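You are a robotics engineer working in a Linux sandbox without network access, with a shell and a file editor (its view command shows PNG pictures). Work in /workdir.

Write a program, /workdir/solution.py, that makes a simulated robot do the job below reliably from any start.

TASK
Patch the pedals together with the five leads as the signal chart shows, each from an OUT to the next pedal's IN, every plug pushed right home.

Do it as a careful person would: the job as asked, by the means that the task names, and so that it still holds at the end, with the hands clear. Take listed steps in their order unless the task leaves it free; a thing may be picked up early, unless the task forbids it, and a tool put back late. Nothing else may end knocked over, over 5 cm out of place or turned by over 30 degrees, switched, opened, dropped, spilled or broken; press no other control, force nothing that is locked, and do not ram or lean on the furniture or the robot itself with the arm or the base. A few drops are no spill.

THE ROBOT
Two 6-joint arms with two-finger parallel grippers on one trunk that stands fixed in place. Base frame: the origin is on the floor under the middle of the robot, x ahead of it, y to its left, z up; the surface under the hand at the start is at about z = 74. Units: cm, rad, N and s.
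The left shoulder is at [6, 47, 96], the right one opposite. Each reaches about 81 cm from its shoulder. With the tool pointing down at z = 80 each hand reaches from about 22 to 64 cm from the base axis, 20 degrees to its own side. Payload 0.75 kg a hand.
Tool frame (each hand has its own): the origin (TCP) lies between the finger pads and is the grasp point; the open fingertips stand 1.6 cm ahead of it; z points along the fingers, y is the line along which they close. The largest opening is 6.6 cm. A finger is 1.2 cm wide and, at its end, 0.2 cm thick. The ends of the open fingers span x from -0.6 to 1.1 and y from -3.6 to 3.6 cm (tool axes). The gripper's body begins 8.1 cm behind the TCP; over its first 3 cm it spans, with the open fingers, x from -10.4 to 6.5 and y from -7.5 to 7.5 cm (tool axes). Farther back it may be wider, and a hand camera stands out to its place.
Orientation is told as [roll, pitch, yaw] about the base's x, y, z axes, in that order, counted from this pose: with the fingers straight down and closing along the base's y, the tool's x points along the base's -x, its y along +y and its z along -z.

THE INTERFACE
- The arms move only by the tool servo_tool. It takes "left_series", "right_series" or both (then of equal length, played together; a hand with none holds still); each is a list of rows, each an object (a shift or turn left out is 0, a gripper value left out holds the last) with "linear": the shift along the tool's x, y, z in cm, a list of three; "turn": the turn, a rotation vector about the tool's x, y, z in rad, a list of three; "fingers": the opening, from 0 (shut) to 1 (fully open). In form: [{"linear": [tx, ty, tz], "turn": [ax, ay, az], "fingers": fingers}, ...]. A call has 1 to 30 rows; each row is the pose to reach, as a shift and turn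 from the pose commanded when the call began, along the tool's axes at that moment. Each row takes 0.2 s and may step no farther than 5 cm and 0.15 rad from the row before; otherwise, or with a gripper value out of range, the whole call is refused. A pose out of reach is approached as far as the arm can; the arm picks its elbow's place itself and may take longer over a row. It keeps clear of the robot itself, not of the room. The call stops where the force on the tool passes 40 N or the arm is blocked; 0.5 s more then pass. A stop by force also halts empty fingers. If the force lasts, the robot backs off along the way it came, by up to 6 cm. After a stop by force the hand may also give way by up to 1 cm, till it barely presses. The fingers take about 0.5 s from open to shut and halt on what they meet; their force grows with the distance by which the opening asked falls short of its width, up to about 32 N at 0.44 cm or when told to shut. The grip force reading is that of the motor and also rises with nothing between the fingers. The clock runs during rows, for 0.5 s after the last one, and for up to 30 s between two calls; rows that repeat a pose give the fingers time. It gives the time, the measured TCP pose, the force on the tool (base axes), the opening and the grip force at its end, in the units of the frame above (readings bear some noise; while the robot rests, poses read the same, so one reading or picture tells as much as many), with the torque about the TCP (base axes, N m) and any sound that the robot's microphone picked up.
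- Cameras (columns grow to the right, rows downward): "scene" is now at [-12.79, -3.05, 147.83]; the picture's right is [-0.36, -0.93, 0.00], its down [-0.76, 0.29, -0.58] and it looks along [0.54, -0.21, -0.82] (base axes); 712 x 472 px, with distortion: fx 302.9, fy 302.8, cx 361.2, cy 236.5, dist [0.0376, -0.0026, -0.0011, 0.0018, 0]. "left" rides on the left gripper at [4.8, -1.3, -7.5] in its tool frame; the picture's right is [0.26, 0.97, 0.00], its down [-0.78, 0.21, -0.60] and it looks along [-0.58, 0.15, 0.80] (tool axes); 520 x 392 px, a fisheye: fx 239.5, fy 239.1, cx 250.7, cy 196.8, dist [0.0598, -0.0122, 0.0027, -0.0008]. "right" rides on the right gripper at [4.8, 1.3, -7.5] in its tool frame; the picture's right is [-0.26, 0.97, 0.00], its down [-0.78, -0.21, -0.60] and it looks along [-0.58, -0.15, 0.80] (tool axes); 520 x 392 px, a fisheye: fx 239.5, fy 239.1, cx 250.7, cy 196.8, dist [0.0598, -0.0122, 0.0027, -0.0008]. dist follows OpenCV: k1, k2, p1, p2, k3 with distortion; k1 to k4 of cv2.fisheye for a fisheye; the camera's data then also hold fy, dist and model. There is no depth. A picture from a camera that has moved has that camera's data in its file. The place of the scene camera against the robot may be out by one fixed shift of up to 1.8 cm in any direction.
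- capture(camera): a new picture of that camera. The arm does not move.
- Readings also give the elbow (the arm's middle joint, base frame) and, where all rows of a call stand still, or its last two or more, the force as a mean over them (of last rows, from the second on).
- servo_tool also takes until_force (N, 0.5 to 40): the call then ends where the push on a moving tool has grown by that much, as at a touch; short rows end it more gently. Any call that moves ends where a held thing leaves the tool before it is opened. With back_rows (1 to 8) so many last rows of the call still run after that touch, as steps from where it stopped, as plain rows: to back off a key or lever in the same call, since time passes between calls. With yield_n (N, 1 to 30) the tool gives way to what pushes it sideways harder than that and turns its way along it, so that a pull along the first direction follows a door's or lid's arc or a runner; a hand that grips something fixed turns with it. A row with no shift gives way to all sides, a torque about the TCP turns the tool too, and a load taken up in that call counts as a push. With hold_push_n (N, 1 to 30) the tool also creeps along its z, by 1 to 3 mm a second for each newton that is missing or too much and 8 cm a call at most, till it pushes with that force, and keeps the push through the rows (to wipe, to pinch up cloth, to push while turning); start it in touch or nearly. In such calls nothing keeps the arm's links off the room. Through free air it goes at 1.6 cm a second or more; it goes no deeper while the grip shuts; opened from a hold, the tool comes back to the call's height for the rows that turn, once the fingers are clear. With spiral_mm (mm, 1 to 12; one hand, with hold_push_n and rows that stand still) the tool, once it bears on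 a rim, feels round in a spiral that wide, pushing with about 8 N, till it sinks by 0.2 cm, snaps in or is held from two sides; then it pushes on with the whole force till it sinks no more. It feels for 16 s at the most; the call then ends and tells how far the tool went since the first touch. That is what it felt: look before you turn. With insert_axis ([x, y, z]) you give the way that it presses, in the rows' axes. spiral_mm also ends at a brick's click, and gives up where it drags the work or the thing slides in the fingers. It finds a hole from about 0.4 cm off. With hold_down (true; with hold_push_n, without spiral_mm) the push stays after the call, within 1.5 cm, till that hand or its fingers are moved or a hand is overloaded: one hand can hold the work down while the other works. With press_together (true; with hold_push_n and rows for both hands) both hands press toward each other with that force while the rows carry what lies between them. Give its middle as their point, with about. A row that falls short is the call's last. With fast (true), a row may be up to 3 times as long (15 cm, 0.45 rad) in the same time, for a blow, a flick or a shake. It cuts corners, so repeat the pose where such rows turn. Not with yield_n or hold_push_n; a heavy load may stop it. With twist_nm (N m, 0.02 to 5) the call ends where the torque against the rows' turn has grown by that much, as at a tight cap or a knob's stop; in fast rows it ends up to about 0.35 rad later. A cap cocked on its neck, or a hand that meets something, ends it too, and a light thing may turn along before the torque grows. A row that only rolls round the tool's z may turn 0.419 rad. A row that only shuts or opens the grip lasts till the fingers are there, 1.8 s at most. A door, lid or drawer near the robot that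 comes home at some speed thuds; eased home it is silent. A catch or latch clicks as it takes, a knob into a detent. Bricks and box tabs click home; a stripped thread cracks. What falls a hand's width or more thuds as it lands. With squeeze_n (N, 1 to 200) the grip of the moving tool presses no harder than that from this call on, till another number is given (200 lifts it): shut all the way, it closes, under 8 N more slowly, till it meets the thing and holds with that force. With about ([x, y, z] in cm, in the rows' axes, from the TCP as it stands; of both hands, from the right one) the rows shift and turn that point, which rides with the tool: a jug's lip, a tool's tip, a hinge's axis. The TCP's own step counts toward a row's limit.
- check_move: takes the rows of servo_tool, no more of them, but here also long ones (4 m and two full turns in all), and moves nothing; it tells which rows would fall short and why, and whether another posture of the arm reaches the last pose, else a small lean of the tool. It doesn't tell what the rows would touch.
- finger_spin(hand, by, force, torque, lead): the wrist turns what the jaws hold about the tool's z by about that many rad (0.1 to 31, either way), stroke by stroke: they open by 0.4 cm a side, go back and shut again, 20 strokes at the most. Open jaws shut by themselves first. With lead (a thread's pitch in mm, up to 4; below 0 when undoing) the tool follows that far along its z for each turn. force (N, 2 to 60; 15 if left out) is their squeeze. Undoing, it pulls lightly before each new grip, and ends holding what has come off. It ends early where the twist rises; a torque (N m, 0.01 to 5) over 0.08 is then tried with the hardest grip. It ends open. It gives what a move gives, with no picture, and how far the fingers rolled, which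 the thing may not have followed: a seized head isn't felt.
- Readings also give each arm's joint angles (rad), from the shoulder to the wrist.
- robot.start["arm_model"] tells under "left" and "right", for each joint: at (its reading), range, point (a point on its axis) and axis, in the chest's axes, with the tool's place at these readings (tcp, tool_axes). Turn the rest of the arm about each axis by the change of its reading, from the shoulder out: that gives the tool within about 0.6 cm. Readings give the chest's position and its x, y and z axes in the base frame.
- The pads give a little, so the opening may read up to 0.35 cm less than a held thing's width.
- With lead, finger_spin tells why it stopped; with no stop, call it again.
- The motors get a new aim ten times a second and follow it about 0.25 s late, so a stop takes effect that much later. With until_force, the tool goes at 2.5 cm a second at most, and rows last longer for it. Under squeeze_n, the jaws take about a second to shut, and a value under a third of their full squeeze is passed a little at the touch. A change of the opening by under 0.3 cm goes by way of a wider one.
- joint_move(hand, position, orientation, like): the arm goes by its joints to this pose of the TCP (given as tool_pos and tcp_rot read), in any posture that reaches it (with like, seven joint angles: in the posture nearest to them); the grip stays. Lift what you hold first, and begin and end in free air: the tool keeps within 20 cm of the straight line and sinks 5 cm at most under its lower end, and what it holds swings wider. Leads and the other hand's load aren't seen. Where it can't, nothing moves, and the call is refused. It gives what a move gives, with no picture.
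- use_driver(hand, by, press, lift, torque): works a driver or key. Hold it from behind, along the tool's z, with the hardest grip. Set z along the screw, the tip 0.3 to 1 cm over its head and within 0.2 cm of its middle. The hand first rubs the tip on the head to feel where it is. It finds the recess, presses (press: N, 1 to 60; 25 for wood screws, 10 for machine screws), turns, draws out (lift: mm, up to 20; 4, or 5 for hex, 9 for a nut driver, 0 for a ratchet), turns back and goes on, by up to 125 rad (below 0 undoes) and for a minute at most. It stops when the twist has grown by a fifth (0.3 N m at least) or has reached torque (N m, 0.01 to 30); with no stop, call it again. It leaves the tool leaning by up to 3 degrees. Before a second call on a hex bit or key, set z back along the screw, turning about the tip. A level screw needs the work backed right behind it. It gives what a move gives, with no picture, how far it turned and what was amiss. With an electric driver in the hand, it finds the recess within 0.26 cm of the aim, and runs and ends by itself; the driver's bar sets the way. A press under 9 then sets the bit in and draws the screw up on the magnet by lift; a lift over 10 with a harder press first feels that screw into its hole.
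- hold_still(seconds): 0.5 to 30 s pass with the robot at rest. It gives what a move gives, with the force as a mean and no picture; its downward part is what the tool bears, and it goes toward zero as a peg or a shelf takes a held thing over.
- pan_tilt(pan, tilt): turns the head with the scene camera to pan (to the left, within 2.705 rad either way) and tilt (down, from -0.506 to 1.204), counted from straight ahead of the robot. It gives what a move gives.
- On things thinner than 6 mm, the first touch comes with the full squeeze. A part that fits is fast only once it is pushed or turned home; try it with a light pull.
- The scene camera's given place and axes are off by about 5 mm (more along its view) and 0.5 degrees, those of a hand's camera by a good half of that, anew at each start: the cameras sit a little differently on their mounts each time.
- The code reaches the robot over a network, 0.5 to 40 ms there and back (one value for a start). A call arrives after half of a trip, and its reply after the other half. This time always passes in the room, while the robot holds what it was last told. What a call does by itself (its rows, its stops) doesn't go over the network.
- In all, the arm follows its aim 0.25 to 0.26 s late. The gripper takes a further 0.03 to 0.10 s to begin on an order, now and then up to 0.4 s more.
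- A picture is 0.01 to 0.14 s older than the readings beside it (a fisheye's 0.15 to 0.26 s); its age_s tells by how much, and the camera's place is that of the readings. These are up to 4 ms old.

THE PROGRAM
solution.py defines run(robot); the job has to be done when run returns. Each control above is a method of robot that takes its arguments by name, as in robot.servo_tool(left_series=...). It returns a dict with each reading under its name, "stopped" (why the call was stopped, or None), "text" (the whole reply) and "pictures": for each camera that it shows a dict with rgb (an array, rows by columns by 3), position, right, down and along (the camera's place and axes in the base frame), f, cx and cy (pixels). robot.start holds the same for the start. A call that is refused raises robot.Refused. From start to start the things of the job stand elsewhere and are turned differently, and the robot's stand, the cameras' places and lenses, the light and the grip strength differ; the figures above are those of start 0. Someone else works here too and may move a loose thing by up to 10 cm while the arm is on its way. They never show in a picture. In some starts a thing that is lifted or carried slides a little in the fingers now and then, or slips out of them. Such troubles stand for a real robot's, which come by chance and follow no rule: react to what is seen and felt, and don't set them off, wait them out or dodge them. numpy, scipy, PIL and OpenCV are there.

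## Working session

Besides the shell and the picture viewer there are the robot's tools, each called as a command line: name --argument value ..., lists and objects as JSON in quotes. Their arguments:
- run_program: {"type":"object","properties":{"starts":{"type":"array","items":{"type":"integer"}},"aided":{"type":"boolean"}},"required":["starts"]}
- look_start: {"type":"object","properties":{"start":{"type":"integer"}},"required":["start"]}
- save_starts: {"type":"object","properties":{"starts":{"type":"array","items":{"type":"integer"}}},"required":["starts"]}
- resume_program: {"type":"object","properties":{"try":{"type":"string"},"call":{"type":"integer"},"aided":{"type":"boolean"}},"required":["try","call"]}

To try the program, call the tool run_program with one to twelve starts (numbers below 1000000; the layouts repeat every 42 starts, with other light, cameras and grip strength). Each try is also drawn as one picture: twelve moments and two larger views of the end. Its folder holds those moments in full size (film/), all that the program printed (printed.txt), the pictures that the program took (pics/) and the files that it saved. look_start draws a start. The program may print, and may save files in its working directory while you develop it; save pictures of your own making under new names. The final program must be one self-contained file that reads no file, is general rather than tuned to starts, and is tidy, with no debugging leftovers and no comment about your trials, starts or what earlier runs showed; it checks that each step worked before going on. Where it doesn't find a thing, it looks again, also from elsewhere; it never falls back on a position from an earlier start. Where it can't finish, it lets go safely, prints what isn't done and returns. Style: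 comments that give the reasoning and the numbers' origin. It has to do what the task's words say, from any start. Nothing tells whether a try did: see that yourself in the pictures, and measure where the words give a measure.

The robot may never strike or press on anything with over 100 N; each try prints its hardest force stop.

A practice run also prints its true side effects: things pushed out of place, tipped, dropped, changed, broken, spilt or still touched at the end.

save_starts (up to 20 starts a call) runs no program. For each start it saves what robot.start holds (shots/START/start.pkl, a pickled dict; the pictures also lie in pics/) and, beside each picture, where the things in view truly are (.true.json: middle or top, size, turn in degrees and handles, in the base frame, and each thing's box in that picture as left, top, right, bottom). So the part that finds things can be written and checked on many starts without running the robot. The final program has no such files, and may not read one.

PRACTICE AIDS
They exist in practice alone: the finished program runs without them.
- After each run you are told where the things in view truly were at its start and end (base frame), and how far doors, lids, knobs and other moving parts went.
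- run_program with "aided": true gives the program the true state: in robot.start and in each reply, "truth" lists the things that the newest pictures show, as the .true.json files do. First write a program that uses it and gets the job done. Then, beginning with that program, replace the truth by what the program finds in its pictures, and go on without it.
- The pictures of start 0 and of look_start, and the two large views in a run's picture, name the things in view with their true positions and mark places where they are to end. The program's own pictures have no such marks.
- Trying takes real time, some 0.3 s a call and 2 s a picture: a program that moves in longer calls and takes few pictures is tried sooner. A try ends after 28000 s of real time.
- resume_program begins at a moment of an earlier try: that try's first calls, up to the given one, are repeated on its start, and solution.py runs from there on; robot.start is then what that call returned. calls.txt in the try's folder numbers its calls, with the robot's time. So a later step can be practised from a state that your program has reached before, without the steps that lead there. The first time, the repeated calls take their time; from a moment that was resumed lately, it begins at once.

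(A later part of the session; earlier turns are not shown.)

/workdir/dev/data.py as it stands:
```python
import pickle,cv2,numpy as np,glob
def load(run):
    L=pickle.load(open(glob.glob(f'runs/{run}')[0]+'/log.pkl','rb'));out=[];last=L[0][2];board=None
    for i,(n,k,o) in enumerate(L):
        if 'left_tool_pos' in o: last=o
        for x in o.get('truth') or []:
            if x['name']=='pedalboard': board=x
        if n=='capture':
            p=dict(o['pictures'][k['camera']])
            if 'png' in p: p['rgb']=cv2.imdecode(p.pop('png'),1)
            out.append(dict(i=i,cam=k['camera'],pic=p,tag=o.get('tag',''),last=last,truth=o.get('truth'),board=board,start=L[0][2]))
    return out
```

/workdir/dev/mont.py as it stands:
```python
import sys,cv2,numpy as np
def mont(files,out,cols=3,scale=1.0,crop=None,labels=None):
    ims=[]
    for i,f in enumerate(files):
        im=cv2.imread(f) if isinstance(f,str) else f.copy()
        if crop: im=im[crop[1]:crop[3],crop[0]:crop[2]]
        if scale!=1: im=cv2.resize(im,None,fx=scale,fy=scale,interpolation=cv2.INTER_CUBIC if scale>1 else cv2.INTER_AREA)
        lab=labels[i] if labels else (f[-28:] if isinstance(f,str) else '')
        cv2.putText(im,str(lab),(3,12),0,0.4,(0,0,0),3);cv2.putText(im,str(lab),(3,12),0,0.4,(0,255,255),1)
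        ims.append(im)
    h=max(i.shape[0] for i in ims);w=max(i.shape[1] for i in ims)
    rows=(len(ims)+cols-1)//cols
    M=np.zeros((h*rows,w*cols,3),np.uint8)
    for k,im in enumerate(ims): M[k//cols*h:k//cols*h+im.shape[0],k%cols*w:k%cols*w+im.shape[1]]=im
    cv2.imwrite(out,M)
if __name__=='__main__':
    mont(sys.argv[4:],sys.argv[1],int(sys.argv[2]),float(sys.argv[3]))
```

```bash
cd /workdir && sed -n 1,340p src/e_job.py
```

```text
# ---------------------------------------------------------------- the job

class Grip:
    """A plug in a hand: its middle and its axis in tool axes, and the tool's pitch against that axis."""

    def __init__(self, arm, lead, pose, pitch, view):
        place, axes = arm.pose()
        self.arm, self.lead, self.pitch = arm, lead, pitch
        self.middle, self.axis = (pose[:3] - place) @ axes, ahead(pose[3]) @ axes
        # It is known again by a drawing, which has the table behind it, and by this view, which needs none.
        points, drawn = plug_template(view.eye, pose, lead, .1)
        seen = view.sample(laid(pose, points))[0]
        own = (np.linalg.norm(drawn - tint(WOOD), axis=1) > .05) & (seen[:, 3] > .9) & (points[:, 0] > -5)
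        self.looks = [(points, drawn), (points[own], seen[own, :3])]

    @property
    def tip(self):
        return self.middle + TIP * self.axis

    def pose(self):
        place, axes = self.arm.pose()
        axis = axes @ self.axis
        return np.r_[place + axes @ self.middle, np.arctan2(axis[1], axis[0])]

    def tool_for(self, pose, roll=0.):
        """The tool's pose that puts the plug level at this pose."""
        axes = attitude(self.pitch, pose[3], roll)
        axes = turned(np.cross(axes @ self.axis, ahead(pose[3]))) @ axes
        return pose[:3] - axes @ self.middle, axes


class Job:
    def __init__(self, robot):
        self.robot, self.reply = robot, robot.start
        self.arms = [Arm(self, 'left'), Arm(self, 'right')]
        self.head_error, self.ready = 0., False
        self.board, self.links, self.first_sight = None, [], None
        self.grip = None
        self.plugs = {}  # lead: poses of its loose plugs, as last seen
        self.seated = {}  # jack: the lead whose plug is in it
        self.setbacks = 0  # steps that have failed since the last plug went in
        self.tangled = set()  # the leads that have been seen to cross another
        self.misses = []  # (lead, pose, place on the barrel or None if no plug was there) of picks that failed

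    def call(self, name, **arguments):
        reply = getattr(self.robot, name)(**arguments)
        if 'left_tool_pos' in reply:
            self.reply = reply
        return reply

    def look(self, arm, tag=''):
        view = arm.view(self.call('capture', camera=arm.name)['pictures'][arm.name])
        note(tag=tag, eye=view.eye, axes=view.axes, board=self.board.pose, pose=arm.pose(), mask=np.packbits(view.image[..., 3] > 0), grip=self.grip and self.grip.pose())  #D
        return view

    def overview(self):
        view = View(self.call('capture', camera='scene')['pictures']['scene'])
        view.eye[2] -= self.head_error
        note(tag='scene', eye=view.eye, axes=view.axes)  #D
        return view

    def park(self, *arms):
        """Straight up out of the cables, then aside, out of the head camera's view."""
        for arm in arms or self.arms:
            place, axes = arm.pose()
            goal = np.array([33., 44 * arm.side, 100])
            if np.linalg.norm(place - goal) > 4:
                arm.go(goal, attitude(0), via=[(np.r_[place[:2], max(place[2], 90)], axes)], speed=4.5)

    def viewpoint(self, arm, back, left, up, pitch_deg, swing_deg=0, roll_deg=0):
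        place = laid(self.board.pose, np.array([[-back, left, up]]))[0, 0]
        pitch, swing, roll = np.radians([pitch_deg, swing_deg * arm.side, roll_deg * arm.side])
        return place, attitude(pitch, self.board.pose[3] + swing, roll)

    def make_way_for(self, arm):
        self.park(*(other for other in self.arms if other is not arm))

    # ------------------------------------------------------------ getting ready

    def read_room(self):
        for pan, tilt in ((0, .9), (.15, .75), (-.15, .75), (0, 1.05)):
            self.call('pan_tilt', pan=pan, tilt=tilt)
            view = self.overview()
            board, score = find_board(view)
            chain = read_chart(view, board) if score > .5 else None
            if chain:
                # The pedals' known spacing gives the head camera's true height over the table.
                error = board.pose[2] - TABLE_Z - JACK_HEIGHT
                self.head_error += error
                view.eye[2] -= error
                board.pose[2] -= error
                order = [board.pedals.index(name) for name in chain]
                self.board, self.links = board, [(2 * a + 1, 2 * b) for a, b in zip(order, order[1:])]
                self.first_sight = view, board
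                return
        raise Trouble('the pedals and their chart could not be made out')

    def calibrate(self, arm):
        """Find the camera against the fingers, then the arm against the jacks from three sides."""
        for pitch in (0, .3, -.25):
            if pitch:
                arm.go(arm.pose()[0], attitude(pitch))
            views, openings = [], []
            for opening in (1.2, FULL_OPENING):
                arm.fingers(opening)
                views.append(View(self.call('capture', camera=arm.name)['pictures'][arm.name]))
                views[-1].eye, views[-1].axes = arm.mount
                openings.append(arm.get('opening'))
            shift = camera_shift(views, openings)
            if shift is not None:
                arm.camera_shift = shift
                break
        sightings = []
        for back, left, *rest in ((8, 16, 10, 35), (13, 2, 12, 35, -10, -15), (8, 10.5, 4.5, 20, 0, -10)):
            arm.go(*self.viewpoint(arm, back, left * arm.side, *rest), speed=4)
            view = self.look(arm, 'cal')
            rings = find_jacks(view, self.board, 2.5 if sightings else 6)
            if len(rings) < 2:
                break
            sightings.append((view, np.array([self.board.jack(jack) for jack in rings]),
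                              np.array([pixel for pixel, _ in rings.values()])))
            miss = arm.calibrate(sightings)
        self.park(arm)
        if len(sightings) < 3 or miss > 1.5:
            raise Trouble(f'the {arm.name} hand did not see the jacks where the head did')
        say('calibrated', arm.name, np.degrees(arm.joint_error), arm.base_error, arm.camera_shift, miss)  #D

    def prepare(self):
        self.park()
        self.read_room()
        for arm in self.arms:
            self.calibrate(arm)
        before = self.board
        self.find_board_again()
        if np.linalg.norm(self.board.corners() - before.corners(), axis=1).max() > .4:
            raise Trouble('the board moved while the arms were calibrated on it')
        self.ready = True

    # ------------------------------------------------------------ finding things

    def find_board_again(self):
        self.park()
        view = self.overview()
        for reach in (1.5, 13.5):
            board, score = follow_board(view, self.board, *self.first_sight, reach)
            if score > (.85 if reach < 2 else .6):
                self.board = board
                say('board', round(score, 2), board.pose - self.first_sight[1].pose, truth('pedalboard'))  #D
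                return view
        raise Trouble('the board is not to be seen')

    def convincing(self, score, bar):
        """Whether a match passes. The longer nothing has worked, the fainter a match is worth a try."""
        return score > bar - .03 * min(self.setbacks, 5)

    def missed(self, lead, pose):
        """The places on the barrel of the picks that failed on this plug; None where it was not there at all."""
        return [place for name, where, place in self.misses
                if name == lead and np.linalg.norm(where[:3] - pose[:3]) < 2.5]

    def hide_fixtures(self, view):
        view.hide_long(self.board.corners(.3))
        view.hide_long(grid((8, PLATFORM[1, 0]), PLATFORM[:, 1], [PLATFORM[1, 2]]))
        for jack in self.seated:
            view.hide(plug_corners(self.board.plug(jack))[0])

    def loose_plugs(self, view, low, high):
        """The plugs that this picture shows loose on the table between two corners: {lead: poses}."""
        self.hide_fixtures(view)
        ends = {lead: [self.board.plug(jack) for jack in self.seated if self.seated[jack] == lead] for lead in LEADS}
        found = []
        for lead in LEADS:
            for pose, score in find_plugs(view, lead, low, high) if len(ends[lead]) < 2 else ():
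                # A cable across a plug spoils its match, so what was seen before counts too.
                score += .12 * any(np.linalg.norm(old[:3] - pose[:3]) < 1 for old in self.plugs.get(lead, ()))
                # A plug with its shaft under the board also fits the other way round, with its cable there.
                score -= .15 * self.board.covers(pose[:3] - 6 * ahead(pose[3]))
                found.append((score - .25 * self.missed(lead, pose).count(None), lead, pose))
        plugs, taken = {}, []
        for score, lead, pose in sorted(found, key=lambda match: -match[0]):
            barrel = pose[:2] - 1.8 * ahead(pose[3])[:2]
            if (self.convincing(score, .6) and len(ends[lead]) < 2
                    and all(np.linalg.norm(barrel - other) > 1.1 for other in taken)
                    and all(np.linalg.norm(pose[:3] - end[:3]) < LEAD_LENGTH for end in ends[lead])):
                plugs.setdefault(lead, []).append(pose)
                ends[lead].append(pose)
                taken += list(body(pose))  # its metal could pass for a white plug
                say('  seen', lead, pose, round(score, 2))  #D
            if lead != 'white':
                taken.append(barrel)
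        return plugs

    def survey(self):
        view = self.find_board_again()
        before, (x, y) = self.plugs, self.board.pose[:2]
        self.plugs = self.loose_plugs(view, (PLATFORM[1, 0] - 1, y - 56), (x + BOARD_DEPTH + 2, y + 56))
        for lead in LEADS:  # one that has been shoved into the board's shadow still has to be planned for
            if lead in before and lead not in {*self.plugs, *self.seated.values()}:
                self.look_for([lead], np.mean(before[lead], 0)[:2])
        self.park()

    def look_at(self, spot, tag):
        """A picture of a spot of the table from 24 cm, clear of the fingers and if possible from in front."""
        choices = []
        for arm, pitch, roll in itertools.product(self.arms, span(-.45, .15, .2), (0, .2, .4)):
            axes = attitude(pitch, 0, -arm.side * roll)
            place = np.r_[spot, TABLE_Z] - axes @ (arm.mount[0] + (-7, 0, 23))
            cost = arm.strain(place, axes, 54) + self.crowding(place, axes) + 4 * (pitch + .45) ** 2 + 6 * roll ** 2
            choices.append((cost, arm, place, axes))
        _, arm, place, axes = min(choices, key=lambda choice: choice[0])
        self.make_way_for(arm)
        arm.go(place, axes, speed=4, opening=FULL_OPENING)
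        return self.look(arm, tag)

    def find_crossings(self):
        """Where loose leads lie across each other. Which is on top only shows in a hand's picture."""
        found = []
        for pair in itertools.combinations([lead for lead in self.plugs if len(self.plugs[lead]) == 2], 2):
            first, second = (outline(self.plugs[lead]) for lead in pair)
            near = np.linalg.norm(first[:, None] - second, axis=-1) < 2
            if near.any():
                points = np.vstack([first[near.any(1)], second[near.any(0)]])
                spot = (points.min(0) + points.max(0)) / 2
                view = self.look_at(spot, 'cross')
                self.hide_fixtures(view)
                found += [(upper, lower, point) for upper, lower, point in crossings(view, pair, spot)
                          if all(np.linalg.norm(cable(self.plugs[lead]) - point, axis=1).min() < 3.2 for lead in pair)]
                say('CROSS', pair, [(u, p.round(1)) for u, l, p in found if {u, l} == {*pair}])  #D
        self.tangled.update(lead for crossing in found for lead in crossing[:2])
        self.park()
        return found

    def look_for(self, leads, spot):
        """Note the plugs of these leads that a hand's camera sees around a spot; returns whether there are any."""
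        plugs = self.loose_plugs(self.look_at(spot, 'search'), spot - 12, spot + 12)
        say('SEARCH', leads, spot, list(plugs))  #D
        self.plugs.update({lead: plugs[lead] for lead in leads if lead in plugs})
        return any(lead in plugs for lead in leads)

    def search(self, leads, near):
        """Search the table for a plug of one of these leads, beginning at this much to the left."""
        places = np.vstack([grid((-8, -19), span(-42, 42, 14), [0]), grid([4], (-39, 39), [0])])
        for place in sorted(places, key=lambda place: abs(place[1] - near) + abs(place[0] + 8) / 2):
            spot = np.clip(laid(self.board.pose, place[None])[0, 0, :2], (PLATFORM[1, 0] + 5, -50), (60, 50))
            if self.look_for(leads, spot):
                return self.park()
        self.misses.clear()
        raise Trouble(f"no loose {' or '.join(leads)} plug is to be seen")

    def sight_board(self, view, reach):
        """Put the board where this hand's picture shows it; returns the jacks that were made out."""
        filled, shown = self.seated, view.image[..., 3].copy()
        for _ in range(3):  # the templates and masks fit only once the board's pose is nearly right
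            before = self.board
            for jack in filled:
                view.hide(plug_corners(before.plug(jack))[0])
            jacks = find_jacks(view, before, reach, filled)
            view.image[..., 3] = shown
            if jacks:
                self.board = fit_board(view, before, jacks)
                say('  rings', [k for k in jacks if k not in filled], [k for k in jacks if k in filled], 'moved', self.board.pose - before.pose)  #D
            if all(np.linalg.norm(self.board.jack(jack) - before.jack(jack)) < .5 for jack in jacks):
                break
        return jacks

    # ------------------------------------------------------------ taking up and laying down

    def crowding(self, place, axes):
        """A cost for the hand coming near the platform, the board or a seated plug."""
        points = place + HAND @ axes.T
        local, half = self.board.local(points), BOARD_LENGTH / 2
        gaps = [clearance(points, *PLATFORM) - .7,
                clearance(local, (-.3, -half, -5), (BOARD_DEPTH, half, 3.2)),
                clearance(local, (1.2, -half, -5), (BOARD_DEPTH, half, 4.5))]
        gaps += [clearance(local - (0, self.board.offset(jack), 0), (-5.5, -.65, -.65), (0, .65, .65))
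                 for jack in self.seated]
        return 8 * np.sum(np.maximum(.7 - np.array(gaps), 0) ** 2)

    def lean_at_plug(self, arm, pose, pitch):
        """The best roll for gripping a plug on the table at this pitch: (cost, roll)."""
        def cost(roll):
            axes = attitude(pitch, pose[3], roll)
            place = grip_place(pose, axes)
            return arm.strain(place, axes, 53) + self.crowding(place, axes) + 60 * roll ** 2

        return min((cost(roll), roll) for roll in (0, .15, -.15, .3, -.3))

    def lean_at_jack(self, arm, jack, pitch):
        """The best roll at a jack: (cost, roll). Rolling toward its own shoulder spares the arm's reach."""
        def cost(roll):
            axes = attitude(pitch, self.board.pose[3], roll)
            return arm.strain(grip_place(self.board.plug(jack), axes), axes, 50) + 10 * roll ** 2

        return min((cost(roll), roll) for roll in -arm.side * np.radians((0, 10, 20, 30)))

    def choose(self, *leans):
        """The arm and pitch that suit all of some places best: (cost, arm, pitch, a roll for each place)."""
        choices = []
        for arm, pitch in itertools.product(self.arms, np.radians((-17, -10, -3, 4, 11, 18, 25, 32))):
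            costs, rolls = zip(*(lean(arm, where, pitch) for lean, where in leans))
            choices.append((sum(costs) + 25 * (pitch - .3) ** 2, arm, pitch, *rolls))
        say('choose', [(float(round(c[0], 1)), c[1].name, np.degrees(c[2:]).round()) for c in sorted(choices, key=lambda c: c[0])[:1]])  #D
        return min(choices, key=lambda choice: choice[0])

    def take_hold(self, arm, lead, pose, pitch):
        """Shut the fingers on the plug between them, and see where along it they hold."""
        arm.fingers(0)
        if not arm.holding():
            raise Trouble(f"the fingers shut to {arm.get('opening')} cm on the {lead} plug")
        place, axes = arm.pose()
        axis = np.cross(axes[:, 1], UP)  # the pads have squared the plug
        pose = np.r_[pose[:3], np.arctan2(axis[1], axis[0])]
        pose[:3] -= leftward(pose[3]) * ((pose[:3] - place) @ axes[:, 1]) / (leftward(pose[3]) @ axes[:, 1])
        view = self.look(arm, 'held ' + lead)
        change, score = match_bent(only_lead(view, lead, behind(pose)), pose, [plug_template(view.eye, pose, lead, .1)],
                                   grid(span(-.8, .8, .2), [0], [0], [0]), (.1, .06, .015, 0))
        say('  held', arm.get('opening'), change, round(score, 2), truth(lead + ' plug'))  #D
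        if not self.convincing(score, .45):
            raise Trouble(f'what the fingers hold does not look like the {lead} plug')
        pose[:3] += change[0] * ahead(pose[3]) + change[1] * leftward(pose[3])
        self.grip = Grip(arm, lead, pose, pitch, view)

    def slip_in(self, arm, place, axes, opening):
        """Stand over a place. Shut fingers slip past any cable that hangs there, and push it aside as they open."""
        arm.play([arm.command] * 3, .1)
        arm.go(place + 1.7 * UP, axes, via=[(place + 6 * UP, axes)], speed=2)
        arm.fingers(opening)

    def touch_down(self, arm, place, axes):
        """Lower the fingertips till they meet the table; returns by how much that was higher than usual."""
        usual = min(arm.touches, default=.4)
        for height in np.r_[1, np.arange(usual + .4, -1, -.3)]:
            arm.go(place + height * UP, axes, speed=.4, free=False)
            # The table is felt as the hand staying behind. Where it is not expected, a small lag may be friction.
            lag = arm.pose()[0][2] - place[2] - height
            if lag > (.17 if arm.touches and height + lag < usual + .2 else .45):
                break
        arm.relax()
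```

```bash
cd /workdir && sed -n 340,680p src/e_job.py; cat dev/harness.py
```

```text
        arm.relax()
        height = arm.pose()[0][2] - place[2]
        say('  touch %.2f usual %.2f' % (height, usual))  #D
        if height > usual + .9:
            raise Trouble('something kept the fingers from the table')
        arm.touches.append(height)
        return height - usual

    def draw_out(self, arm, pose, axes):
        """Drag a plug whose barrel the fingers can't get at into the open, by its cable or by its shaft."""
        barrel, choices = grip_place(pose, axes), []
        for along, length in itertools.product((-5.6, 2), (-6, -4, 4, 6)):
            place, shift = grip_place(pose, axes, 2, along), length * ahead(self.board.pose[3])
            cost = sum(self.crowding(at, axes) for at in (place, place + shift, barrel + shift))
            choices.append((cost - .1 * abs(length), place, shift))
        cost, place, shift = min(choices, key=lambda choice: choice[0])
        say('DRAW OUT', self.crowding(barrel, axes), cost, place - barrel, shift)  #D
        self.slip_in(arm, place, axes, 2)
        self.touch_down(arm, place, axes)
        arm.fingers(0)
        arm.go(place + shift + UP, axes, via=[(place + UP, axes)], speed=1, free=False)

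    def pick(self, arm, lead, pose, pitch, roll):
        """Grip a plug that lies on the table. Returns whether it lay flat and free, as a true grip needs."""
        def over(height, opening=3., along=GRIP):
            axes = attitude(pitch, pose[3], roll)
            return grip_place(pose, axes, opening, along) + height * UP, axes

        def find(tag, *search):
            view = self.look(arm, tag + ' ' + lead)
            self.hide_fixtures(view)
            return view, *match_plug(only_lead(view, lead, behind(pose)), lead, pose, *search)

        failed = self.missed(lead, pose)
        self.misses.append((lead, pose, None))
        place, axes = over(7.5)
        if arm.strain(*over(0), 54) >= 100:
            raise Trouble(f'the {lead} plug lies out of reach')
        arm.go(place, axes, via=[(np.r_[place[:2], 90], axes)], speed=4, opening=3)
        view, pose, score = find('hover', 2.4, .3, .3, .12)
        say('  hover', pose, round(score, 2))  #D
        if not self.convincing(score, .58) or lead == 'white' and rival_score(view, pose) > score:
            raise Trouble(f'the {lead} plug is not where it seemed to be')
        self.misses[-1] = lead, pose, np.nan
        if self.crowding(*over(0)) > 4 or len(failed) - failed.count(None) in (3, 5):
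            self.draw_out(arm, pose, over(0)[1])
            raise Trouble(f'the {lead} plug had to be drawn into the open')
        self.slip_in(arm, *over(0), 3)
        for _ in range(3):
            aimed = pose
            view, pose, score = find('low', 1.2, .15, .25, .1)
            if not self.convincing(score, .52):
                raise Trouble(f'the {lead} plug moved as the fingers came near')
            if np.abs((body(pose) - body(aimed)) @ leftward(pose[3])[:2]).max() < .5:
                break
            say('  LOW AGAIN', pose - aimed)  #D
            arm.go(*over(1.9), speed=.8)
        along, opening, in_the_way = free_grip(view, pose, failed)
        say('  low', pose, round(score, 2), 'grip', along, opening, round(in_the_way, 2))  #D
        self.misses[-1] = lead, pose, along
        arm.go(*over(1.5, opening, along), opening=opening, speed=.5)
        raised = self.touch_down(arm, *over(0, opening, along))
        self.take_hold(arm, lead, pose, pitch)
        self.misses.pop()
        return raised < .35

    def carry(self, *move, **options):
        self.grip.arm.go(*move, **options)
        if not self.grip.arm.holding():
            raise Trouble(f'the {self.grip.lead} plug slipped out of the fingers')

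    def way_out(self, height):
        """Poses that bring the held plug from where it is to this height, in front of the board."""
        (place, axes), via = self.grip.arm.pose(), []
        if self.seated and self.board.local(place)[0] > -18:
            # Backward first, so that the shaft comes out from under whatever hangs over it.
            for length in (4.5, 2.5):
                back = place + .7 * UP - length * (axes @ self.grip.axis)
                if self.crowding(back, axes) <= self.crowding(place, axes):
                    via, place = [(place + .7 * UP, axes), (back, axes)], back
                    break
        via.append((np.r_[place[:2], max(height, place[2])], axes))
        beyond = self.board.local(place)[0] + 8
        return via + [(via[-1][0] - beyond * ahead(self.board.pose[3]), axes)] * int(beyond > 0)

    def hoist(self, jack, side):
        """Draw the held lead up out of the others till it hangs free, and let it down on one side of its jack."""
        grip, arm = self.grip, self.grip.arm

        def over(pose, height):
            leans = {roll: grip.tool_for(np.r_[pose[:2], height, pose[3]], -arm.side * roll) for roll in span(0, .9, .15)}
            return leans[min(leans, key=lambda roll: arm.strain(*leans[roll], 54) + 5 * roll ** 2)]

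        via, top = self.way_out(83), TABLE_Z + LEAD_LENGTH
        start = np.r_[via[-1][0], grip.pose()[3]]
        self.carry(*over(start, top), via=via + [over(start, 92), over(start, 102)], speed=2)
        self.overview()  #D
        # The tail hangs 10 behind the held plug, and has to come down well clear of the platform.
        forward = np.clip(PLATFORM[1, 0] + 20 - self.board.plug(jack, -8, 16 * side)[0], 0, 7)
        self.carry(*over(self.board.plug(jack, forward - 8, 16 * side), top), speed=2)
        self.overview()  #D
        # It lands on its tip. Drawn toward the jack then, it lies down pointing away from its cable.
        down = [over(self.board.plug(jack, forward * share - 8, aside * side), height)
                for share, aside, height in ((1, 15, top - 2), (.8, 8, top - 8), (.4, 6, 94), (0, 6, 85))]
        self.carry(*down[-1], via=down[:-1], speed=2)
        self.overview()  #D

    def lay_down(self, jack):
        """Lay the held plug on a free spot of the table, toward its jack, to be gripped afresh."""
        grip, board, now = self.grip, self.board, self.grip.pose()
        others = [(outline(poses), 3.5) for lead, poses in self.plugs.items() if lead != grip.lead]
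        others += [(outline([board.plug(end) for end in link]), 4) for link in self.links
                   if all(end in self.seated for end in link)]
        tied = [board.offset(end) for end, lead in self.seated.items() if lead == grip.lead]
        spots = []
        for depth, left in grid(span(-16, -8, 2), board.local(now[:3])[1] + span(-18, 18, 1.5)):
            pose = np.r_[laid(board.pose, np.array([[depth, left, 0]]))[0, 0, :2], TABLE_Z + PLUG_RADIUS, board.pose[3]]
            cost = .003 * (left - board.offset(jack)) ** 2 + .003 * np.sum((pose[:2] - now[:2]) ** 2)
            for end in tied:
                pose[3] += splay(left - end)
                cost += .3 * max(abs(abs(left - end) - 11) - 3, 0) ** 2
            spots.append((cost + sum(hindrance(points, pose, room) for points, room in others), pose))
        spots.sort(key=lambda spot: spot[0])
        leans = [(self.lean_at_plug(grip.arm, pose, grip.pitch), cost, pose) for cost, pose in spots[:40]]
        (_, roll), _, pose = min(leans, key=lambda lean: lean[0][0] + lean[1])
        place, axes = grip.tool_for(pose, roll)
        say('LAY DOWN', grip.lead, pose)  #D
        self.carry(place + 1.2 * UP, axes, via=self.way_out(83) + [(np.r_[place[:2], 83], axes)], speed=2)
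        grip.arm.go(place + .2 * UP, axes, speed=.5, free=False)

    def let_go(self, arm):
        arm.fingers(2.5)
        self.grip = None

    # ------------------------------------------------------------ plugging in

    def look_past(self, tag):
        """A picture by the hand that holds a plug, with that plug masked, after seeing how it sits by now."""
        grip = self.grip
        view, pose = self.look(grip.arm, tag + ' ' + grip.lead), grip.pose()
        stayed, slid = (match_bent(view, pose, grip.looks, starts, (.1, .04, 0, .03)) for starts in
                        (np.zeros(4), grid(span(-1.6, 1.6, .2), [0], [0], span(-.3, .3, .1))))
        # A ring behind the plug can pass for its tip, so a slide has to fit clearly better to be believed.
        (slide, _, _, nod), score = slid if slid[1] > stayed[1] + .08 + .03 * self.setbacks else stayed
        say('  in hand %.2f nod %.2f score %.2f' % (slide, nod, score), 'SLID' * bool(abs(slide) > .17 or abs(nod) > .045))  #D
        if not self.convincing(score, .35) or abs(slide) > .8 or abs(nod) > .25:
            raise Trouble(f'the {grip.lead} plug has slid in the fingers')
        for corners in plug_corners(pose):
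            view.hide(corners)
        if abs(slide) > .17 or abs(nod) > .045:  # more than the match is out by
            tilt = nod * UP @ grip.arm.pose()[1]
            grip.middle = grip.middle + slide * grip.axis - GRIP * tilt
            grip.axis = (grip.axis + tilt) / np.hypot(1, nod)
        return view

    def before(self, jack, roll, gap, left=0., up=0.):
        """The tool's pose with the held plug's tip this far from a jack, and so much to its left and above it."""
        return self.grip.tool_for(self.board.plug(jack, -gap, left, up), roll)

    def push(self, jack, roll, left=0., up=0.):
        """Push along the jack's axis, harder by steps while the plug stalls: (depth reached, whether it snapped).

        The jack's spring gives at about 10 N and the loose board at little more, so no more is used than it takes.
        """
        grip, arm, way = self.grip, self.grip.arm, ahead(self.board.pose[3])

        def depth_now():
            return (grip.pose()[:3] - self.board.jack(jack)) @ way + TIP

        force, depth, snapped = 0., depth_now(), False
        limit = max(HOME_DEPTH + .45, depth + 1)  # with no snap by then, it is the board that moves
        for _ in range(30):
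            step = .15 if snapped else .4 if force or depth < .6 else .6
            place, axes = self.before(jack, roll, -depth - step, left, up)
            reply = arm.press(place, axes, way, force, axes @ grip.tip)
            gain, depth = depth_now() - depth, depth_now()
            say('  push %.0f depth %.2f' % (force, depth), 'off', self.board.local(arm.pose()[0] - place + self.board.pose[:3])[1:], 'rot', np.degrees(turn_of(arm.pose()[1] @ axes.T)).round(1), np.round(arm.get('force')), 'TRUE', true_miss(grip.lead, self.board.offset(jack)))  #D
            if snapped:
                break
            snapped = 'snap' in reply['text']  # one more step then presses it right home
            if not arm.holding():
                break
            # The joints' friction alone reads up to 30 N, so a stop on force is no reason to give up.
            stalled = gain < .15
            if not snapped and (depth > limit or stalled and force >= (4 if depth < 1 else 18)):
                break
            force += 2 * (stalled and not snapped)
        arm.relax()
        return depth, snapped

    def insert(self, jack, roll):
        """Take the held plug to its jack, find that from above and close by, and push; returns if it snapped."""
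        arm = self.grip.arm
        # Lined up, the ring is half behind a finger; it shows between the two from a little aside.
        aside = .8 * (arm.mount[0] + arm.camera_shift)[1]
        via, inward = self.way_out(self.before(jack, roll, 4, 0, 4.5)[0][2]), -np.sign(self.board.offset(jack))
        for gap, left, up in ((4, 0, 4.5), (5, 2.5, 3.5), (8, 6, 4.5)):
            self.carry(*self.before(jack, roll, gap, aside + left * inward, up), via=via, speed=2)
            if self.sight_board(self.look_past('high'), 2.5):
                break
            via = []
        else:
            raise Trouble('the jacks are no longer where they were')
        via = [self.before(jack, roll, 4.5, aside, up) for up in (3, 0)]
        # The jack takes a plug that is 0.2 off. The picture tells the height least well, so that is varied first.
        for left, up in ((0, 0), (0, .25), (0, -.25), (.25, 0), (-.25, 0)):
            self.carry(*self.before(jack, roll, 3.5, aside), via=via, speed=1.2)
            if jack not in self.sight_board(self.look_past('stage'), .8):
                say('  TARGET RING NOT SEEN')  #D
            for gap in (2, 1.1, .5):
                self.carry(*self.before(jack, roll, gap, left, up), speed=.6)
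            say('  aim', left, up, self.board.local(self.grip.pose()[:3] + TIP * ahead(self.grip.pose()[3])) - (0, self.board.offset(jack), 0), 'TRUE', true_miss(self.grip.lead, self.board.offset(jack)))  #D
            depth, snapped = self.push(jack, roll, left, up)
            if depth > 1.2:
                return snapped
            say('RIM')  #D
            via = [self.before(jack, roll, 2, left, up), self.before(jack, roll, 4.5, aside)]
        self.carry(*via[-1], via=via[:1], speed=1.2)
        raise Trouble(f'the {self.grip.lead} plug does not find {self.board.name(jack)}')

    def depth_of(self, arm, jack, roll):
        """How deep a plug sits in its jack, as seen from above. A jack that shows empty is noted as such."""
        lead, axes = self.seated[jack], attitude(.3, self.board.pose[3], roll)
        for back, up in ((1.5, 7), (4, 8), (-1, 9)):
            place = grip_place(self.board.plug(jack, HOME_DEPTH - back), axes) + up * UP
            now, now_axes = arm.pose()
            arm.go(place, axes, via=[(now + max(place[2] - 2 - now[2], 0) * UP, now_axes)], speed=2.5)
            view = self.look(arm, 'seat ' + lead)
            if self.sight_board(view, 1.5):
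                points, tints = plug_template(view.eye, self.board.plug(jack), lead, .1)
                outside = points[:, 0] < .1
                change, score = match_bent(view, self.board.plug(jack), [(points[outside], tints[outside])],
                                           grid(span(-2.6, .4, .2), [0], [0], [0]), (.1, .05, .02, 0))
                say('  seat', jack, change, round(score, 2), 'TRUE', true_miss(lead, self.board.offset(jack)))  #D
                if self.convincing(score, .5) and abs(change[1]) < .5:
                    return HOME_DEPTH + change[0]
                if jack in find_jacks(view, self.board, .5):
                    del self.seated[jack]
                    break
        raise Trouble(f'the {lead} plug is not to be seen in {self.board.name(jack)}')

    def make_sure(self, jack, snapped=True):
        """See that a plug sits right home; if it stands out or has not snapped, grip it there and push again."""
        _, arm, pitch, roll = self.choose((self.lean_at_jack, jack))
        self.make_way_for(arm)
        for _ in range(5):
            depth = self.depth_of(arm, jack, roll)
            if depth > HOME_DEPTH - .15 and snapped:
                return
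            say('NOT HOME', jack, depth)  #D
            pose = self.board.plug(jack, depth)
            axes = attitude(pitch, pose[3], roll)
            place = grip_place(pose, axes, along=GRIP - .5)
            with contextlib.suppress(Trouble):  # a grip that misses is tried again after a new look
                arm.go(place, axes, via=[(place + 5 * UP, axes)], speed=1.2, opening=2.5)
                self.take_hold(arm, self.seated[jack], pose, pitch)
                self.push(jack, roll)
                snapped = True  # a plug that was home already makes no sound, so now the picture decides
            self.let_go(arm)
        raise Trouble(f'the {self.seated[jack]} plug does not go home in {self.board.name(jack)}')

    def plug_in(self, lead, pose, jack, hoist_to=0):
        """Put a loose plug into a jack. One that is awkward to reach is only moved to a better place."""
        cost, arm, pitch, first_roll, roll = self.choose((self.lean_at_plug, pose), (self.lean_at_jack, jack))
        easier = self.choose((self.lean_at_plug, pose)) if cost > 7 else None
        moving = easier is not None and easier[0] + self.choose((self.lean_at_jack, jack))[0] < cost - 5
        if moving:
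            _, arm, pitch, first_roll = easier
        try:
            if not self.pick(arm, lead, pose, pitch, first_roll) or moving:
                raise Trouble(f'the {lead} plug lay awkwardly')
            if hoist_to:
                self.hoist(jack, hoist_to)
            snapped = self.insert(jack, roll)
        except Trouble:
            if self.grip and arm.holding():
                self.lay_down(jack)
            raise
        finally:
            self.let_go(arm)
        self.seated[jack] = lead
        self.make_sure(jack, snapped)
        self.setbacks = 0
        say('RESULT', lead, jack)  #D

    def step(self):
        """Put in the second plug of a lead that is half done, or else begin another lead."""
        self.survey()
        for link in self.links:
            for jack, other in (link, link[::-1]):
                if jack not in self.seated and other in self.seated:
                    lead = self.seated[other]
                    if lead not in self.plugs:
                        self.search([lead], (self.board.offset(jack) + self.board.offset(other)) / 2)
                    return self.plug_in(lead, self.plugs[lead][0], jack)
        if not self.plugs:
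            self.search([lead for lead in LEADS if lead not in self.seated.values()], 0)
        done = [link for link in self.links if link[0] in self.seated]
        self.plug_in(*plan(self.board, self.links, done, self.plugs, self.find_crossings(), self.tangled,
                           lambda lead, pose: 2 * len(self.missed(lead, pose))))

    def inspect(self):
        """Look at every plug once more, since later work may have pulled at its lead."""
        self.find_board_again()
        for jack in sorted(self.seated):
            self.make_sure(jack)
        self.park()

    def work(self):
        troubles = []
        while len(troubles) < 24 and self.setbacks < 12:
            try:
                if not self.ready:
                    self.prepare()
                elif len(self.seated) < 2 * len(self.links):
                    self.step()
                else:
                    self.inspect()
                    print('All five leads are patched, and every plug was seen right home.')
                    print(len(troubles), 'troubles')  #D
                    return
            except (Trouble, self.robot.Refused) as trouble:
                troubles.append(trouble)
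                self.setbacks += 1
                say('TROUBLE', trouble)  #D
        for arm in self.arms:
            with contextlib.suppress(Trouble, self.robot.Refused):
                self.let_go(arm)
                self.park(arm)
        empty = [self.board.name(jack) for link in self.links for jack in link if jack not in self.seated]
        print(f"Not done: {troubles[-1]}. Jacks without their plug: {', '.join(empty) if self.links else 'all'}.")


def run(robot):
    Job(robot).work()

import pickle as _pk, time as _tm, traceback as _tb
np.set_printoptions(suppress=True,linewidth=300,precision=2)
_LOG=[];_F=[]
def say(*a):
    if not _F:_F.append(open('say.txt','w'))
    print(len(_LOG)-1,*a,file=_F[0],flush=True)
def note(**k): _LOG[-1][2].setdefault('notes',[]).append(_pk.loads(_pk.dumps(k)))
def truth(name):
    for n,k,o in _LOG[::-1]:
        P=[x for x in o.get('truth') or [] if x['name']==name]
        if P: return [(*x['centre'],x.get('yaw',0)+90,x.get('tilt') or 0) for x in P]
def true_miss(lead,y):
    if not truth('pedalboard'): return ''
    B=truth('pedalboard')[0];a=np.radians(B[3]);J=np.r_[B[:2],78.6]-6*ahead(a)+y*leftward(a)
    P=min(truth(lead+' plug') or [(0,0,0,0,0)],key=lambda x:np.linalg.norm(x[:3]-J+2*ahead(a)));h=wrapped(2*(np.radians(P[3])-a))/2
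    tip=P[:3]+3.5*ahead(a+h)+3.5*UP*np.radians(P[4]-90)*TS;d=tip-J
    return 'd %.2f l %.2f v %.2f yaw %.0f tilt %d'%(d@ahead(a),d@leftward(a),d[2],np.degrees(h),P[4])
TS=-1
def _pack(o):
    o=dict(o)
    if o.get('pictures'): o['pictures']={c:{**{k:v for k,v in p.items() if k!='rgb'},'png':cv2.imencode('.png',p['rgb'])[1]} for c,p in o['pictures'].items()}
    return o
class _Spy:
    def __init__(s,r): s.r=r;s.start=r.start;s.Refused=r.Refused;_LOG.append(('start',{},_pack(r.start)))
    def __getattr__(s,n):
        def f(**k):
            o=getattr(s.r,n)(**k);_LOG.append((n,k,_pack(o)))
            x=[l for l in o['text'].split('\n') if not l.startswith(('left','right','chest','head','time','stops so'))]
            if x and n!='capture': say('     |',' | '.join(x)[:240])
            return o
        return f
_run=run
def run(robot):
    try:_run(_Spy(robot))
    except Exception: say(_tb.format_exc());raise
    finally:_pk.dump(_LOG,open('log.pkl','wb'))
```

```bash
cd /workdir && ls -t dev | head -60 && cat dev/build.sh && cat dev/sum.py && ls runs | sed 's/_.*//' | sort | uniq -c | tr '\n' ' ' && grep -l -i "slip" runs/*/printed.txt runs/*/say.txt 2>/dev/null | head -20
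```

```text
harness.py
t_nod.py
t_sat.py
t_draw.py
t_rival.py
sum.py
t_open.py
src_v4
t_crowd.py
t_surv2.py
mksurv.py
t_block.py
t_miss.py
t_stop.py
t_seat.py
src_v3
t_push.py
t_z.py
t_hoist2.py
t_mask.py
t_survey.py
t_hoist.py
t_inhand.py
t_var4.py
t_var3.py
t_var2.py
t_var.py
setlib.py
mkcand.py
t_mean.py
mkset.py
lib.py
t_x2.py
t_cross.py
t_white.py
e3.py
scenes2.py
e2.py
t_hand.py
src_v2
scenes.py
stat.py
show.sh
t_plan.py
src_v1
land.py
e1.py
build.sh
col.py
lag3.py
a2.py
cal2.py
data.py
a1.py
motion.py
lag2.py
lag.py
cal.py
a.py
base.py
cd /workdir; cat src/*.py $1 dev/harness.py > solution.py; python3 -c "import ast;ast.parse(open(\"solution.py\").read())"
import sys,glob,re
for d in sorted(glob.glob('runs/'+sys.argv[1]+'*')):
    try: L=open(d+'/say.txt').read().split('\n')
    except Exception as e: print(d,e);continue
    res=[l for l in L if 'RESULT' in l];b=[l for l in L if ' board ' in l[:12]]
    print('==',d[5:],'results',len(res),'snaps',sum('heard: snap' in l for l in L),'| last',b[-1][:48] if b else '')
    for l in L:
        if re.search(r'TROUBLE|DRAW|RIM|NOT HOME|NOT SEEN|LAY DOWN|SEARCH|Traceback|Error|SLID|  \| (?!heard: snap$)',l): print('   ',l[:170])
      1 002       1 005       1 006       4 007       1 008       3 009       1 010       2 011       2 012       1 013       8 014       2 015       2 016       6 017      10 018      12 019      12 020      12 021      12 022       1 023      12 024      12 025 runs/015_start109/say.txt
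```

```bash
cd /workdir && sed -n '/^4[0-9][0-9] /p' runs/025_start265/say.txt | sed -n 20,75p | cut -c1-200; ls runs/025_start265; cat runs/025_start265/printed.txt
```

```text
415 right to [ 26.1 -23.6  76.6] err [ 0.02  0.02 -0.03] rot [ 0.1 -0.1 -0.2] dq [ 0.  1.  0. -0. -3.  3.] way [ 1  1 -1  0 -1  0] c [-3. -8. -6. -1. -4.  1.] w [ 2. 18.  8.  3.  3.  2.] F [-3. -6.  6
416 right to [ 26.1 -23.6  76.1] err [0.12 0.14 0.15] rot [ 0.3 -0.4 -0.2] dq [ 0. -5. -0. -2. -4.  5.] way [ 0  1  0  1 -1 -1] c [-3. -8. -6. -1. -4.  1.] w [ 2. 18.  8.  3.  3.  2.] F [-0. -1.  6.] 
417 right to [ 26.1 -23.6  75.8] err [0.14 0.13 0.03] rot [ 0.3 -0.5 -0.2] dq [ 1. -1.  0. -4. -9.  7.] way [ 0  1  0  1 -1 -1] c [-3. -8. -6. -1. -4.  1.] w [ 2. 18.  8.  3.  3.  2.] F [-1. -1.  5.] 
418 right to [ 26.1 -23.6  75.5] err [0.09 0.05 0.16] rot [ 0.2 -0.3 -0.1] dq [ 0. -5.  1. -4. -1.  5.] way [-1  1  0  1  0 -1] c [-3. -8. -6. -1. -4.  1.] w [ 2. 18.  8.  3.  3.  2.] F [-2. -2. 10.] 
419 right to [ 26.1 -23.6  75.2] err [0.11 0.09 0.46] rot [ 0.3 -0.2 -0.1] dq [ -2. -15.   0.   1.   8.  -1.] way [ 0  1  0  1 -1 -1] c [-3. -8. -6. -1. -4.  1.] w [ 2. 18.  8.  3.  3.  2.] F [ -9. -1
420   touch 0.00 usual 0.04
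422   held 1.17 [ 0.03 -0.03  0.    0.  ] 0.79 None
423 right to [ 37.7 -11.6  84.1] err [-0.03 -0.02 -0.18] rot [-0.1 -0.  -0.2] dq [ 1.  2.  3. -2. -5.  6.] way [-1  1 -1  1  1 -1] c [ -3. -11.  -7.  -1.  -2.  -2.] w [ 2. 18.  8.  3.  3.  3.] F [-13.
424   in hand 0.00 nod -0.06 score 0.76 SLID
424   rings [8] [] moved [-0.09  0.04  0.   -0.  ]
425 right to [ 38.1 -11.6  79.6] err [ 0.   -0.1  -0.05] rot [ 0.  -0.   0.1] dq [-2. -1.  4.  1. -3. -5.] way [-1  1 -1  1  1 -1] c [ -1. -11.  -8.  -1.  -1.   1.] w [ 1. 18.  9.  3.  4.  2.] F [-12.
426   in hand 0.00 nod 0.00 score 0.77 
426   rings [8] [] moved [0.14 0.   0.   0.  ]
427 right to [ 39.7 -12.7  79.6] err [-0.12  0.01 -0.06] rot [-0.  -0.   0.1] dq [ 2. -1.  4. -0. -4.  0.] way [-1  1 -1  1  1 -1] c [ -2. -10.  -9.  -2.  -0.   1.] w [ 2. 18.  9.  3.  4.  2.] F [-13.
428 right to [ 40.6 -12.7  79.6] err [0.05 0.03 0.02] rot [0.1 0.  0.1] dq [-1.  1. -2.  2.  1. -4.] way [-1  1 -1  0  1 -1] c [ -2. -11.  -9.  -2.  -1.   2.] w [ 2. 18.  9.  3.  4.  2.] F [-13. -12. 
429 right to [ 41.2 -12.7  79.6] err [ 0.05 -0.02 -0.06] rot [-0.2  0.  -0.2] dq [ 0.  3. -3. -4.  2.  6.] way [-1  1 -1 -1  1 -1] c [ -2. -12.  -8.   1.  -1.   1.] w [ 2. 18.  9.  2.  4.  2.] F [-12.
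429   aim 0 0 [-0.45 -0.03 -0.06] TRUE 
430   push 0 depth -0.01 off [-0.04 -0.07] rot [-0.   0.1 -0.2] [-12. -10.   2.] TRUE 
431   push 0 depth 0.22 off [ 0.01 -0.09] rot [-0.   0.3 -0.1] [-12.  -8.   2.] TRUE 
432   push 0 depth 0.48 off [ 0.01 -0.13] rot [-0.   0.2  0.1] [-14. -11.   1.] TRUE 
433   push 0 depth 0.77 off [ 0.01 -0.15] rot [ 0.1  0.2 -0.1] [-14. -12.   2.] TRUE 
434   push 0 depth 1.00 off [ 0.04 -0.11] rot [-0.2  0.7 -0.1] [-17. -13.   3.] TRUE 
435   push 0 depth 1.06 off [ 0.1  -0.15] rot [-0.2  0.8 -0.2] [-19. -15.   5.] TRUE 
436   push 2 depth 1.14 off [ 0.09 -0.14] rot [-0.3  0.7 -0.1] [-13.  -8.   5.] TRUE 
437   push 4 depth 1.34 off [ 0.11 -0.17] rot [-0.   0.4 -0.2] [-12.  -4.   5.] TRUE 
438   push 4 depth 1.50 off [ 0.13 -0.17] rot [ 0.1  0.4 -0.2] [-25. -15.   4.] TRUE 
439   push 4 depth 1.64 off [ 0.11 -0.13] rot [-0.1  0.4 -0.3] [-24. -16.   4.] TRUE 
440   push 6 depth 1.72 off [ 0.1 -0.1] rot [-0.2  0.6 -0.2] [-24. -14.   4.] TRUE 
441   push 8 depth 1.82 off [ 0.13 -0.11] rot [-0.2  0.6 -0.1] [-24. -12.   6.] TRUE 
442   push 10 depth 1.92 off [ 0.15 -0.1 ] rot [ 0.   0.4 -0.3] [-21.  -7.   7.] TRUE 
443      | stopped in row 4 (right hand): the force on the tool passed its limit at 40 N (the readings are from after the stop); the commanded pose is now the measured one
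443   push 12 depth 1.97 off [ 0.12 -0.1 ] rot [ 0.   0.4 -0.3] [-4. -3.  2.] TRUE 
444      | stopped in row 4 (right hand): the force on the tool passed its limit at 40 N (the readings are from after the stop); the commanded pose is now the measured one
444   push 14 depth 2.21 off [ 0.12 -0.1 ] rot [ 0.   0.2 -0.4] [ 0. -1.  2.] TRUE 
445      | stopped in row 4 (right hand): the force on the tool passed its limit at 40 N (the readings are from after the stop); the commanded pose is now the measured one
445   push 14 depth 2.86 off [0.07 0.06] rot [ 0.1 -0.3 -1. ] [-3. -4.  2.] TRUE 
446      | stopped in row 4 (right hand): the force on the tool passed its limit at 40 N (the readings are from after the stop); the commanded pose is now the measured one
446   push 14 depth 3.07 off [0.08 0.08] rot [-0.1  0.1 -1.5] [8. 5. 4.] TRUE 
447      | stopped in row 4 (right hand): the force on the tool passed its limit at 40 N (the readings are from after the stop); the commanded pose is now the measured one
447   push 14 depth 3.22 off [0.06 0.09] rot [ 0.  -0.  -1.4] [-3. -3.  0.] TRUE 
448      | stopped in row 4 (right hand): the force on the tool passed its limit at 40 N (the readings are from after the stop); the commanded pose is now the measured one
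448   push 14 depth 3.54 off [0.08 0.11] rot [-0.4 -0.1 -1.5] [10.  6.  4.] TRUE 
450 choose [(0.0, 'right', array([18.,  0.]))]
451 right to [ 42.8 -12.6  86.8] err [-0.25 -0.18 -0.43] rot [0.2 0.6 0.1] dq [ -2.  -1.  16.  10. -13.  -5.] way [ 1 -1  1 -1 -1  1] c [ -1. -10. -16.  -3.   5.   2.] w [ 2. 16.  3.  4.  2.  4.] F [1
452   rings [9, 11] [6, 7, 8, 10] moved [ 0.48 -0.06  0.    0.01]
452   rings [9, 11] [6, 7, 8, 10] moved [-0.02 -0.03  0.    0.  ]
452   seat 8 [-0.12 -0.05 -0.04  0.  ] 0.76 TRUE 
452 NOT HOME 8 2.8750000000000004
453 right to [ 44.2 -12.7  79.8] err [-0.06  0.11  0.11] rot [ 0.  -0.3  0.2] dq [ 4. -3.  2. -6. -3.  4.] way [-1  1  1 -1 -1  1] c [ -3.  -9. -18.   0.   6.  -0.] w [ 3. 17.  3.  3.  2.  3.] F [3. 4
455   held 1.22 [ 0.08 -0.12 -0.03  0.  ] 0.66 None
456   push 0 depth 2.99 off [-0.01 -0.11] rot [-0.   0.6  0.1] [-18. -16.   9.] TRUE 
457   push 2 depth 3.00 off [ 0.   -0.11] rot [0.  0.7 0.1] [-17. -15.   6.] TRUE 
458   push 4 depth 3.02 off [ 0.04 -0.12] rot [ 0.   0.7 -0. ] [-9. -3.  9.] TRUE 
459   push 6 depth 3.03 off [ 0.03 -0.12] rot [ 0.1  0.7 -0.3] [-19. -11.   8.] TRUE 
460   push 8 depth 3.11 off [ 0.03 -0.13] rot [-0.1  0.6 -0.2] [-20. -10.   8.] TRUE 
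461      | heard: snap
calls.txt
film
film.png
log.pkl
pics
printed.txt
say.txt
solution.py
All five leads are patched, and every plug was seen right home.
0 troubles
```

```bash
cd /workdir && cat dev/lib.py && cat dev/t_nod.py | head -40
```

```text
import glob,sys,pickle,json,time
sys.path.insert(0,'/workdir/dev')
for f in sorted(glob.glob('/workdir/src/*.py')): exec(compile(open(f).read(),f,'exec'))
from mont import mont
from data import load
np.set_printoptions(linewidth=220,suppress=True,precision=2)
def true_board(T):
    pb=next((x for x in T if x['name']=='pedalboard'),None)
    if pb is None: return None
    a=np.radians(pb['yaw']+90);c=np.array(pb['centre'])-6*ahead(a);return np.r_[c[:2],78.6,a]
def true_plugs(T,lead): return [np.r_[x['centre'],np.radians(x['yaw']+90)] for x in T if x['name']==lead+' plug']
def shot(s,c):
    st=pickle.load(open(f'/workdir/shots/{s}/start.pkl','rb'))
    return st['pictures'][c],json.load(open(glob.glob(f'/workdir/shots/{s}/pics/*{c}.true.json')[0]))['things'],st
say=lambda *a:None
class FakeJob:pass
def unpack(o):
    for p in (o.get('pictures') or {}).values():
        if 'png' in p: p['rgb']=cv2.imdecode(p.pop('png'),1)
    return o
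def to_frame(tb,b,q):
    "true pose -> frame in which the board stands at b"
    l=Board(tb,None).local(q[:3]);return np.r_[laid(b,l[None])[0,0],q[3]-tb[3]+b[3]]
def replay(run,i):
    "a Job with calibrated arms as at call i"
    L=pickle.load(open(f'/workdir/runs/{run}/log.pkl','rb'))
    class R: start=unpack(L[0][2])
    J=Job(R)
    import re
    for l in open(f'/workdir/runs/{run}/say.txt'):
        if ' calibrated ' in l and int(l.split()[0])<=i:
            a=J.arms[0 if 'left' in l else 1];v=[np.array(x.split(),float) for x in re.findall(r'\[(.*?)\]',l)]
            a.joint_error,a.base_error,a.camera_shift=np.radians(v[0]),v[1],v[2]
    J.reply=next(o for n,k,o in L[i::-1] if 'left_tool_pos' in o)
    return J,L
def noted(L,i):
    o=unpack(L[i][2]);p=list(o['pictures'].values())[0];v=View(p);n=o['notes'][0];v.eye,v.axes=n['eye'],n['axes']
    if 'mask' in n: v.image[...,3]=np.unpackbits(n['mask']).reshape(v.image.shape[:2])
    return v,n
def strip(run,idx,out='tmp/a.png',cols=3,scale=.9,crop=None):
    L=pickle.load(open(f'/workdir/runs/{run}/log.pkl','rb'));ims=[];lab=[]
    for i in idx:
        if L[i][0]!='capture': continue
        v,n=noted(L,i);im=v.lens['rgb'][...,::-1].copy()
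        if n['tag']=='scene': im=cv2.resize(im[180:311,270:444],(520,392),interpolation=cv2.INTER_CUBIC)
        ims.append(im);lab.append(f"{i} {n['tag']}")
    mont(ims,out,cols,scale,crop,labels=lab)
def multi(sel,out='tmp/a.png',cols=4,scale=.75,only=None):
    ims=[];lab=[]
    for run,idx in sel:
        L=pickle.load(open(f'/workdir/runs/{run}/log.pkl','rb'))
        for i in idx:
            if i>=len(L) or L[i][0]!='capture' or 'notes' not in L[i][2]: continue
            if only and not L[i][2]['notes'][0]['tag'].startswith(only): continue
            v,n=noted(L,i);im=v.lens['rgb'][...,::-1].copy()
            if n['tag']=='scene': im=cv2.resize(im[170:334,240:458],(520,392),interpolation=cv2.INTER_CUBIC)
            ims.append(im);lab.append(f"{run[9:]}:{i} {n['tag']}")
    mont(ims,out,cols,scale,None,labels=lab)
exec(open('/workdir/dev/lib.py').read())
import re
R=[]
for run in sorted(sum((glob.glob(f'runs/{r}_*') for r in sys.argv[1:]),[])):
    L=pickle.load(open(run+'/log.pkl','rb'))
    for l in open(run+'/say.txt'):
        m=re.match(r'(\d+) +in hand (\S+) nod (\S+) score (\S+)',l)
        if m:
            i=int(m[1]);n=L[i][2]['notes'][0];lead=n['tag'].split()[1]
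            P=[x for x in L[i][2].get('truth') or [] if x['name']==lead+' plug']
            if not P: continue
            p=min(P,key=lambda x:np.linalg.norm(x['centre'][2]-n['grip'][2])+.1*np.linalg.norm(np.array(x['centre'])-n['grip'][:3]))
            R.append((run[5:],i,n['tag'],float(m[2]),float(m[3]),float(m[4]),np.radians(90-p.get('tilt',90))))
print(len(R),'true nod pct',np.percentile([abs(r[6]) for r in R],[50,90,97,99,100]))
for r in R:
    if abs(r[3])>.17 or abs(r[4])>.045 or abs(r[6])>.06 or r[5]<.55: print(*r[:6],'true %.2f'%r[6])
```

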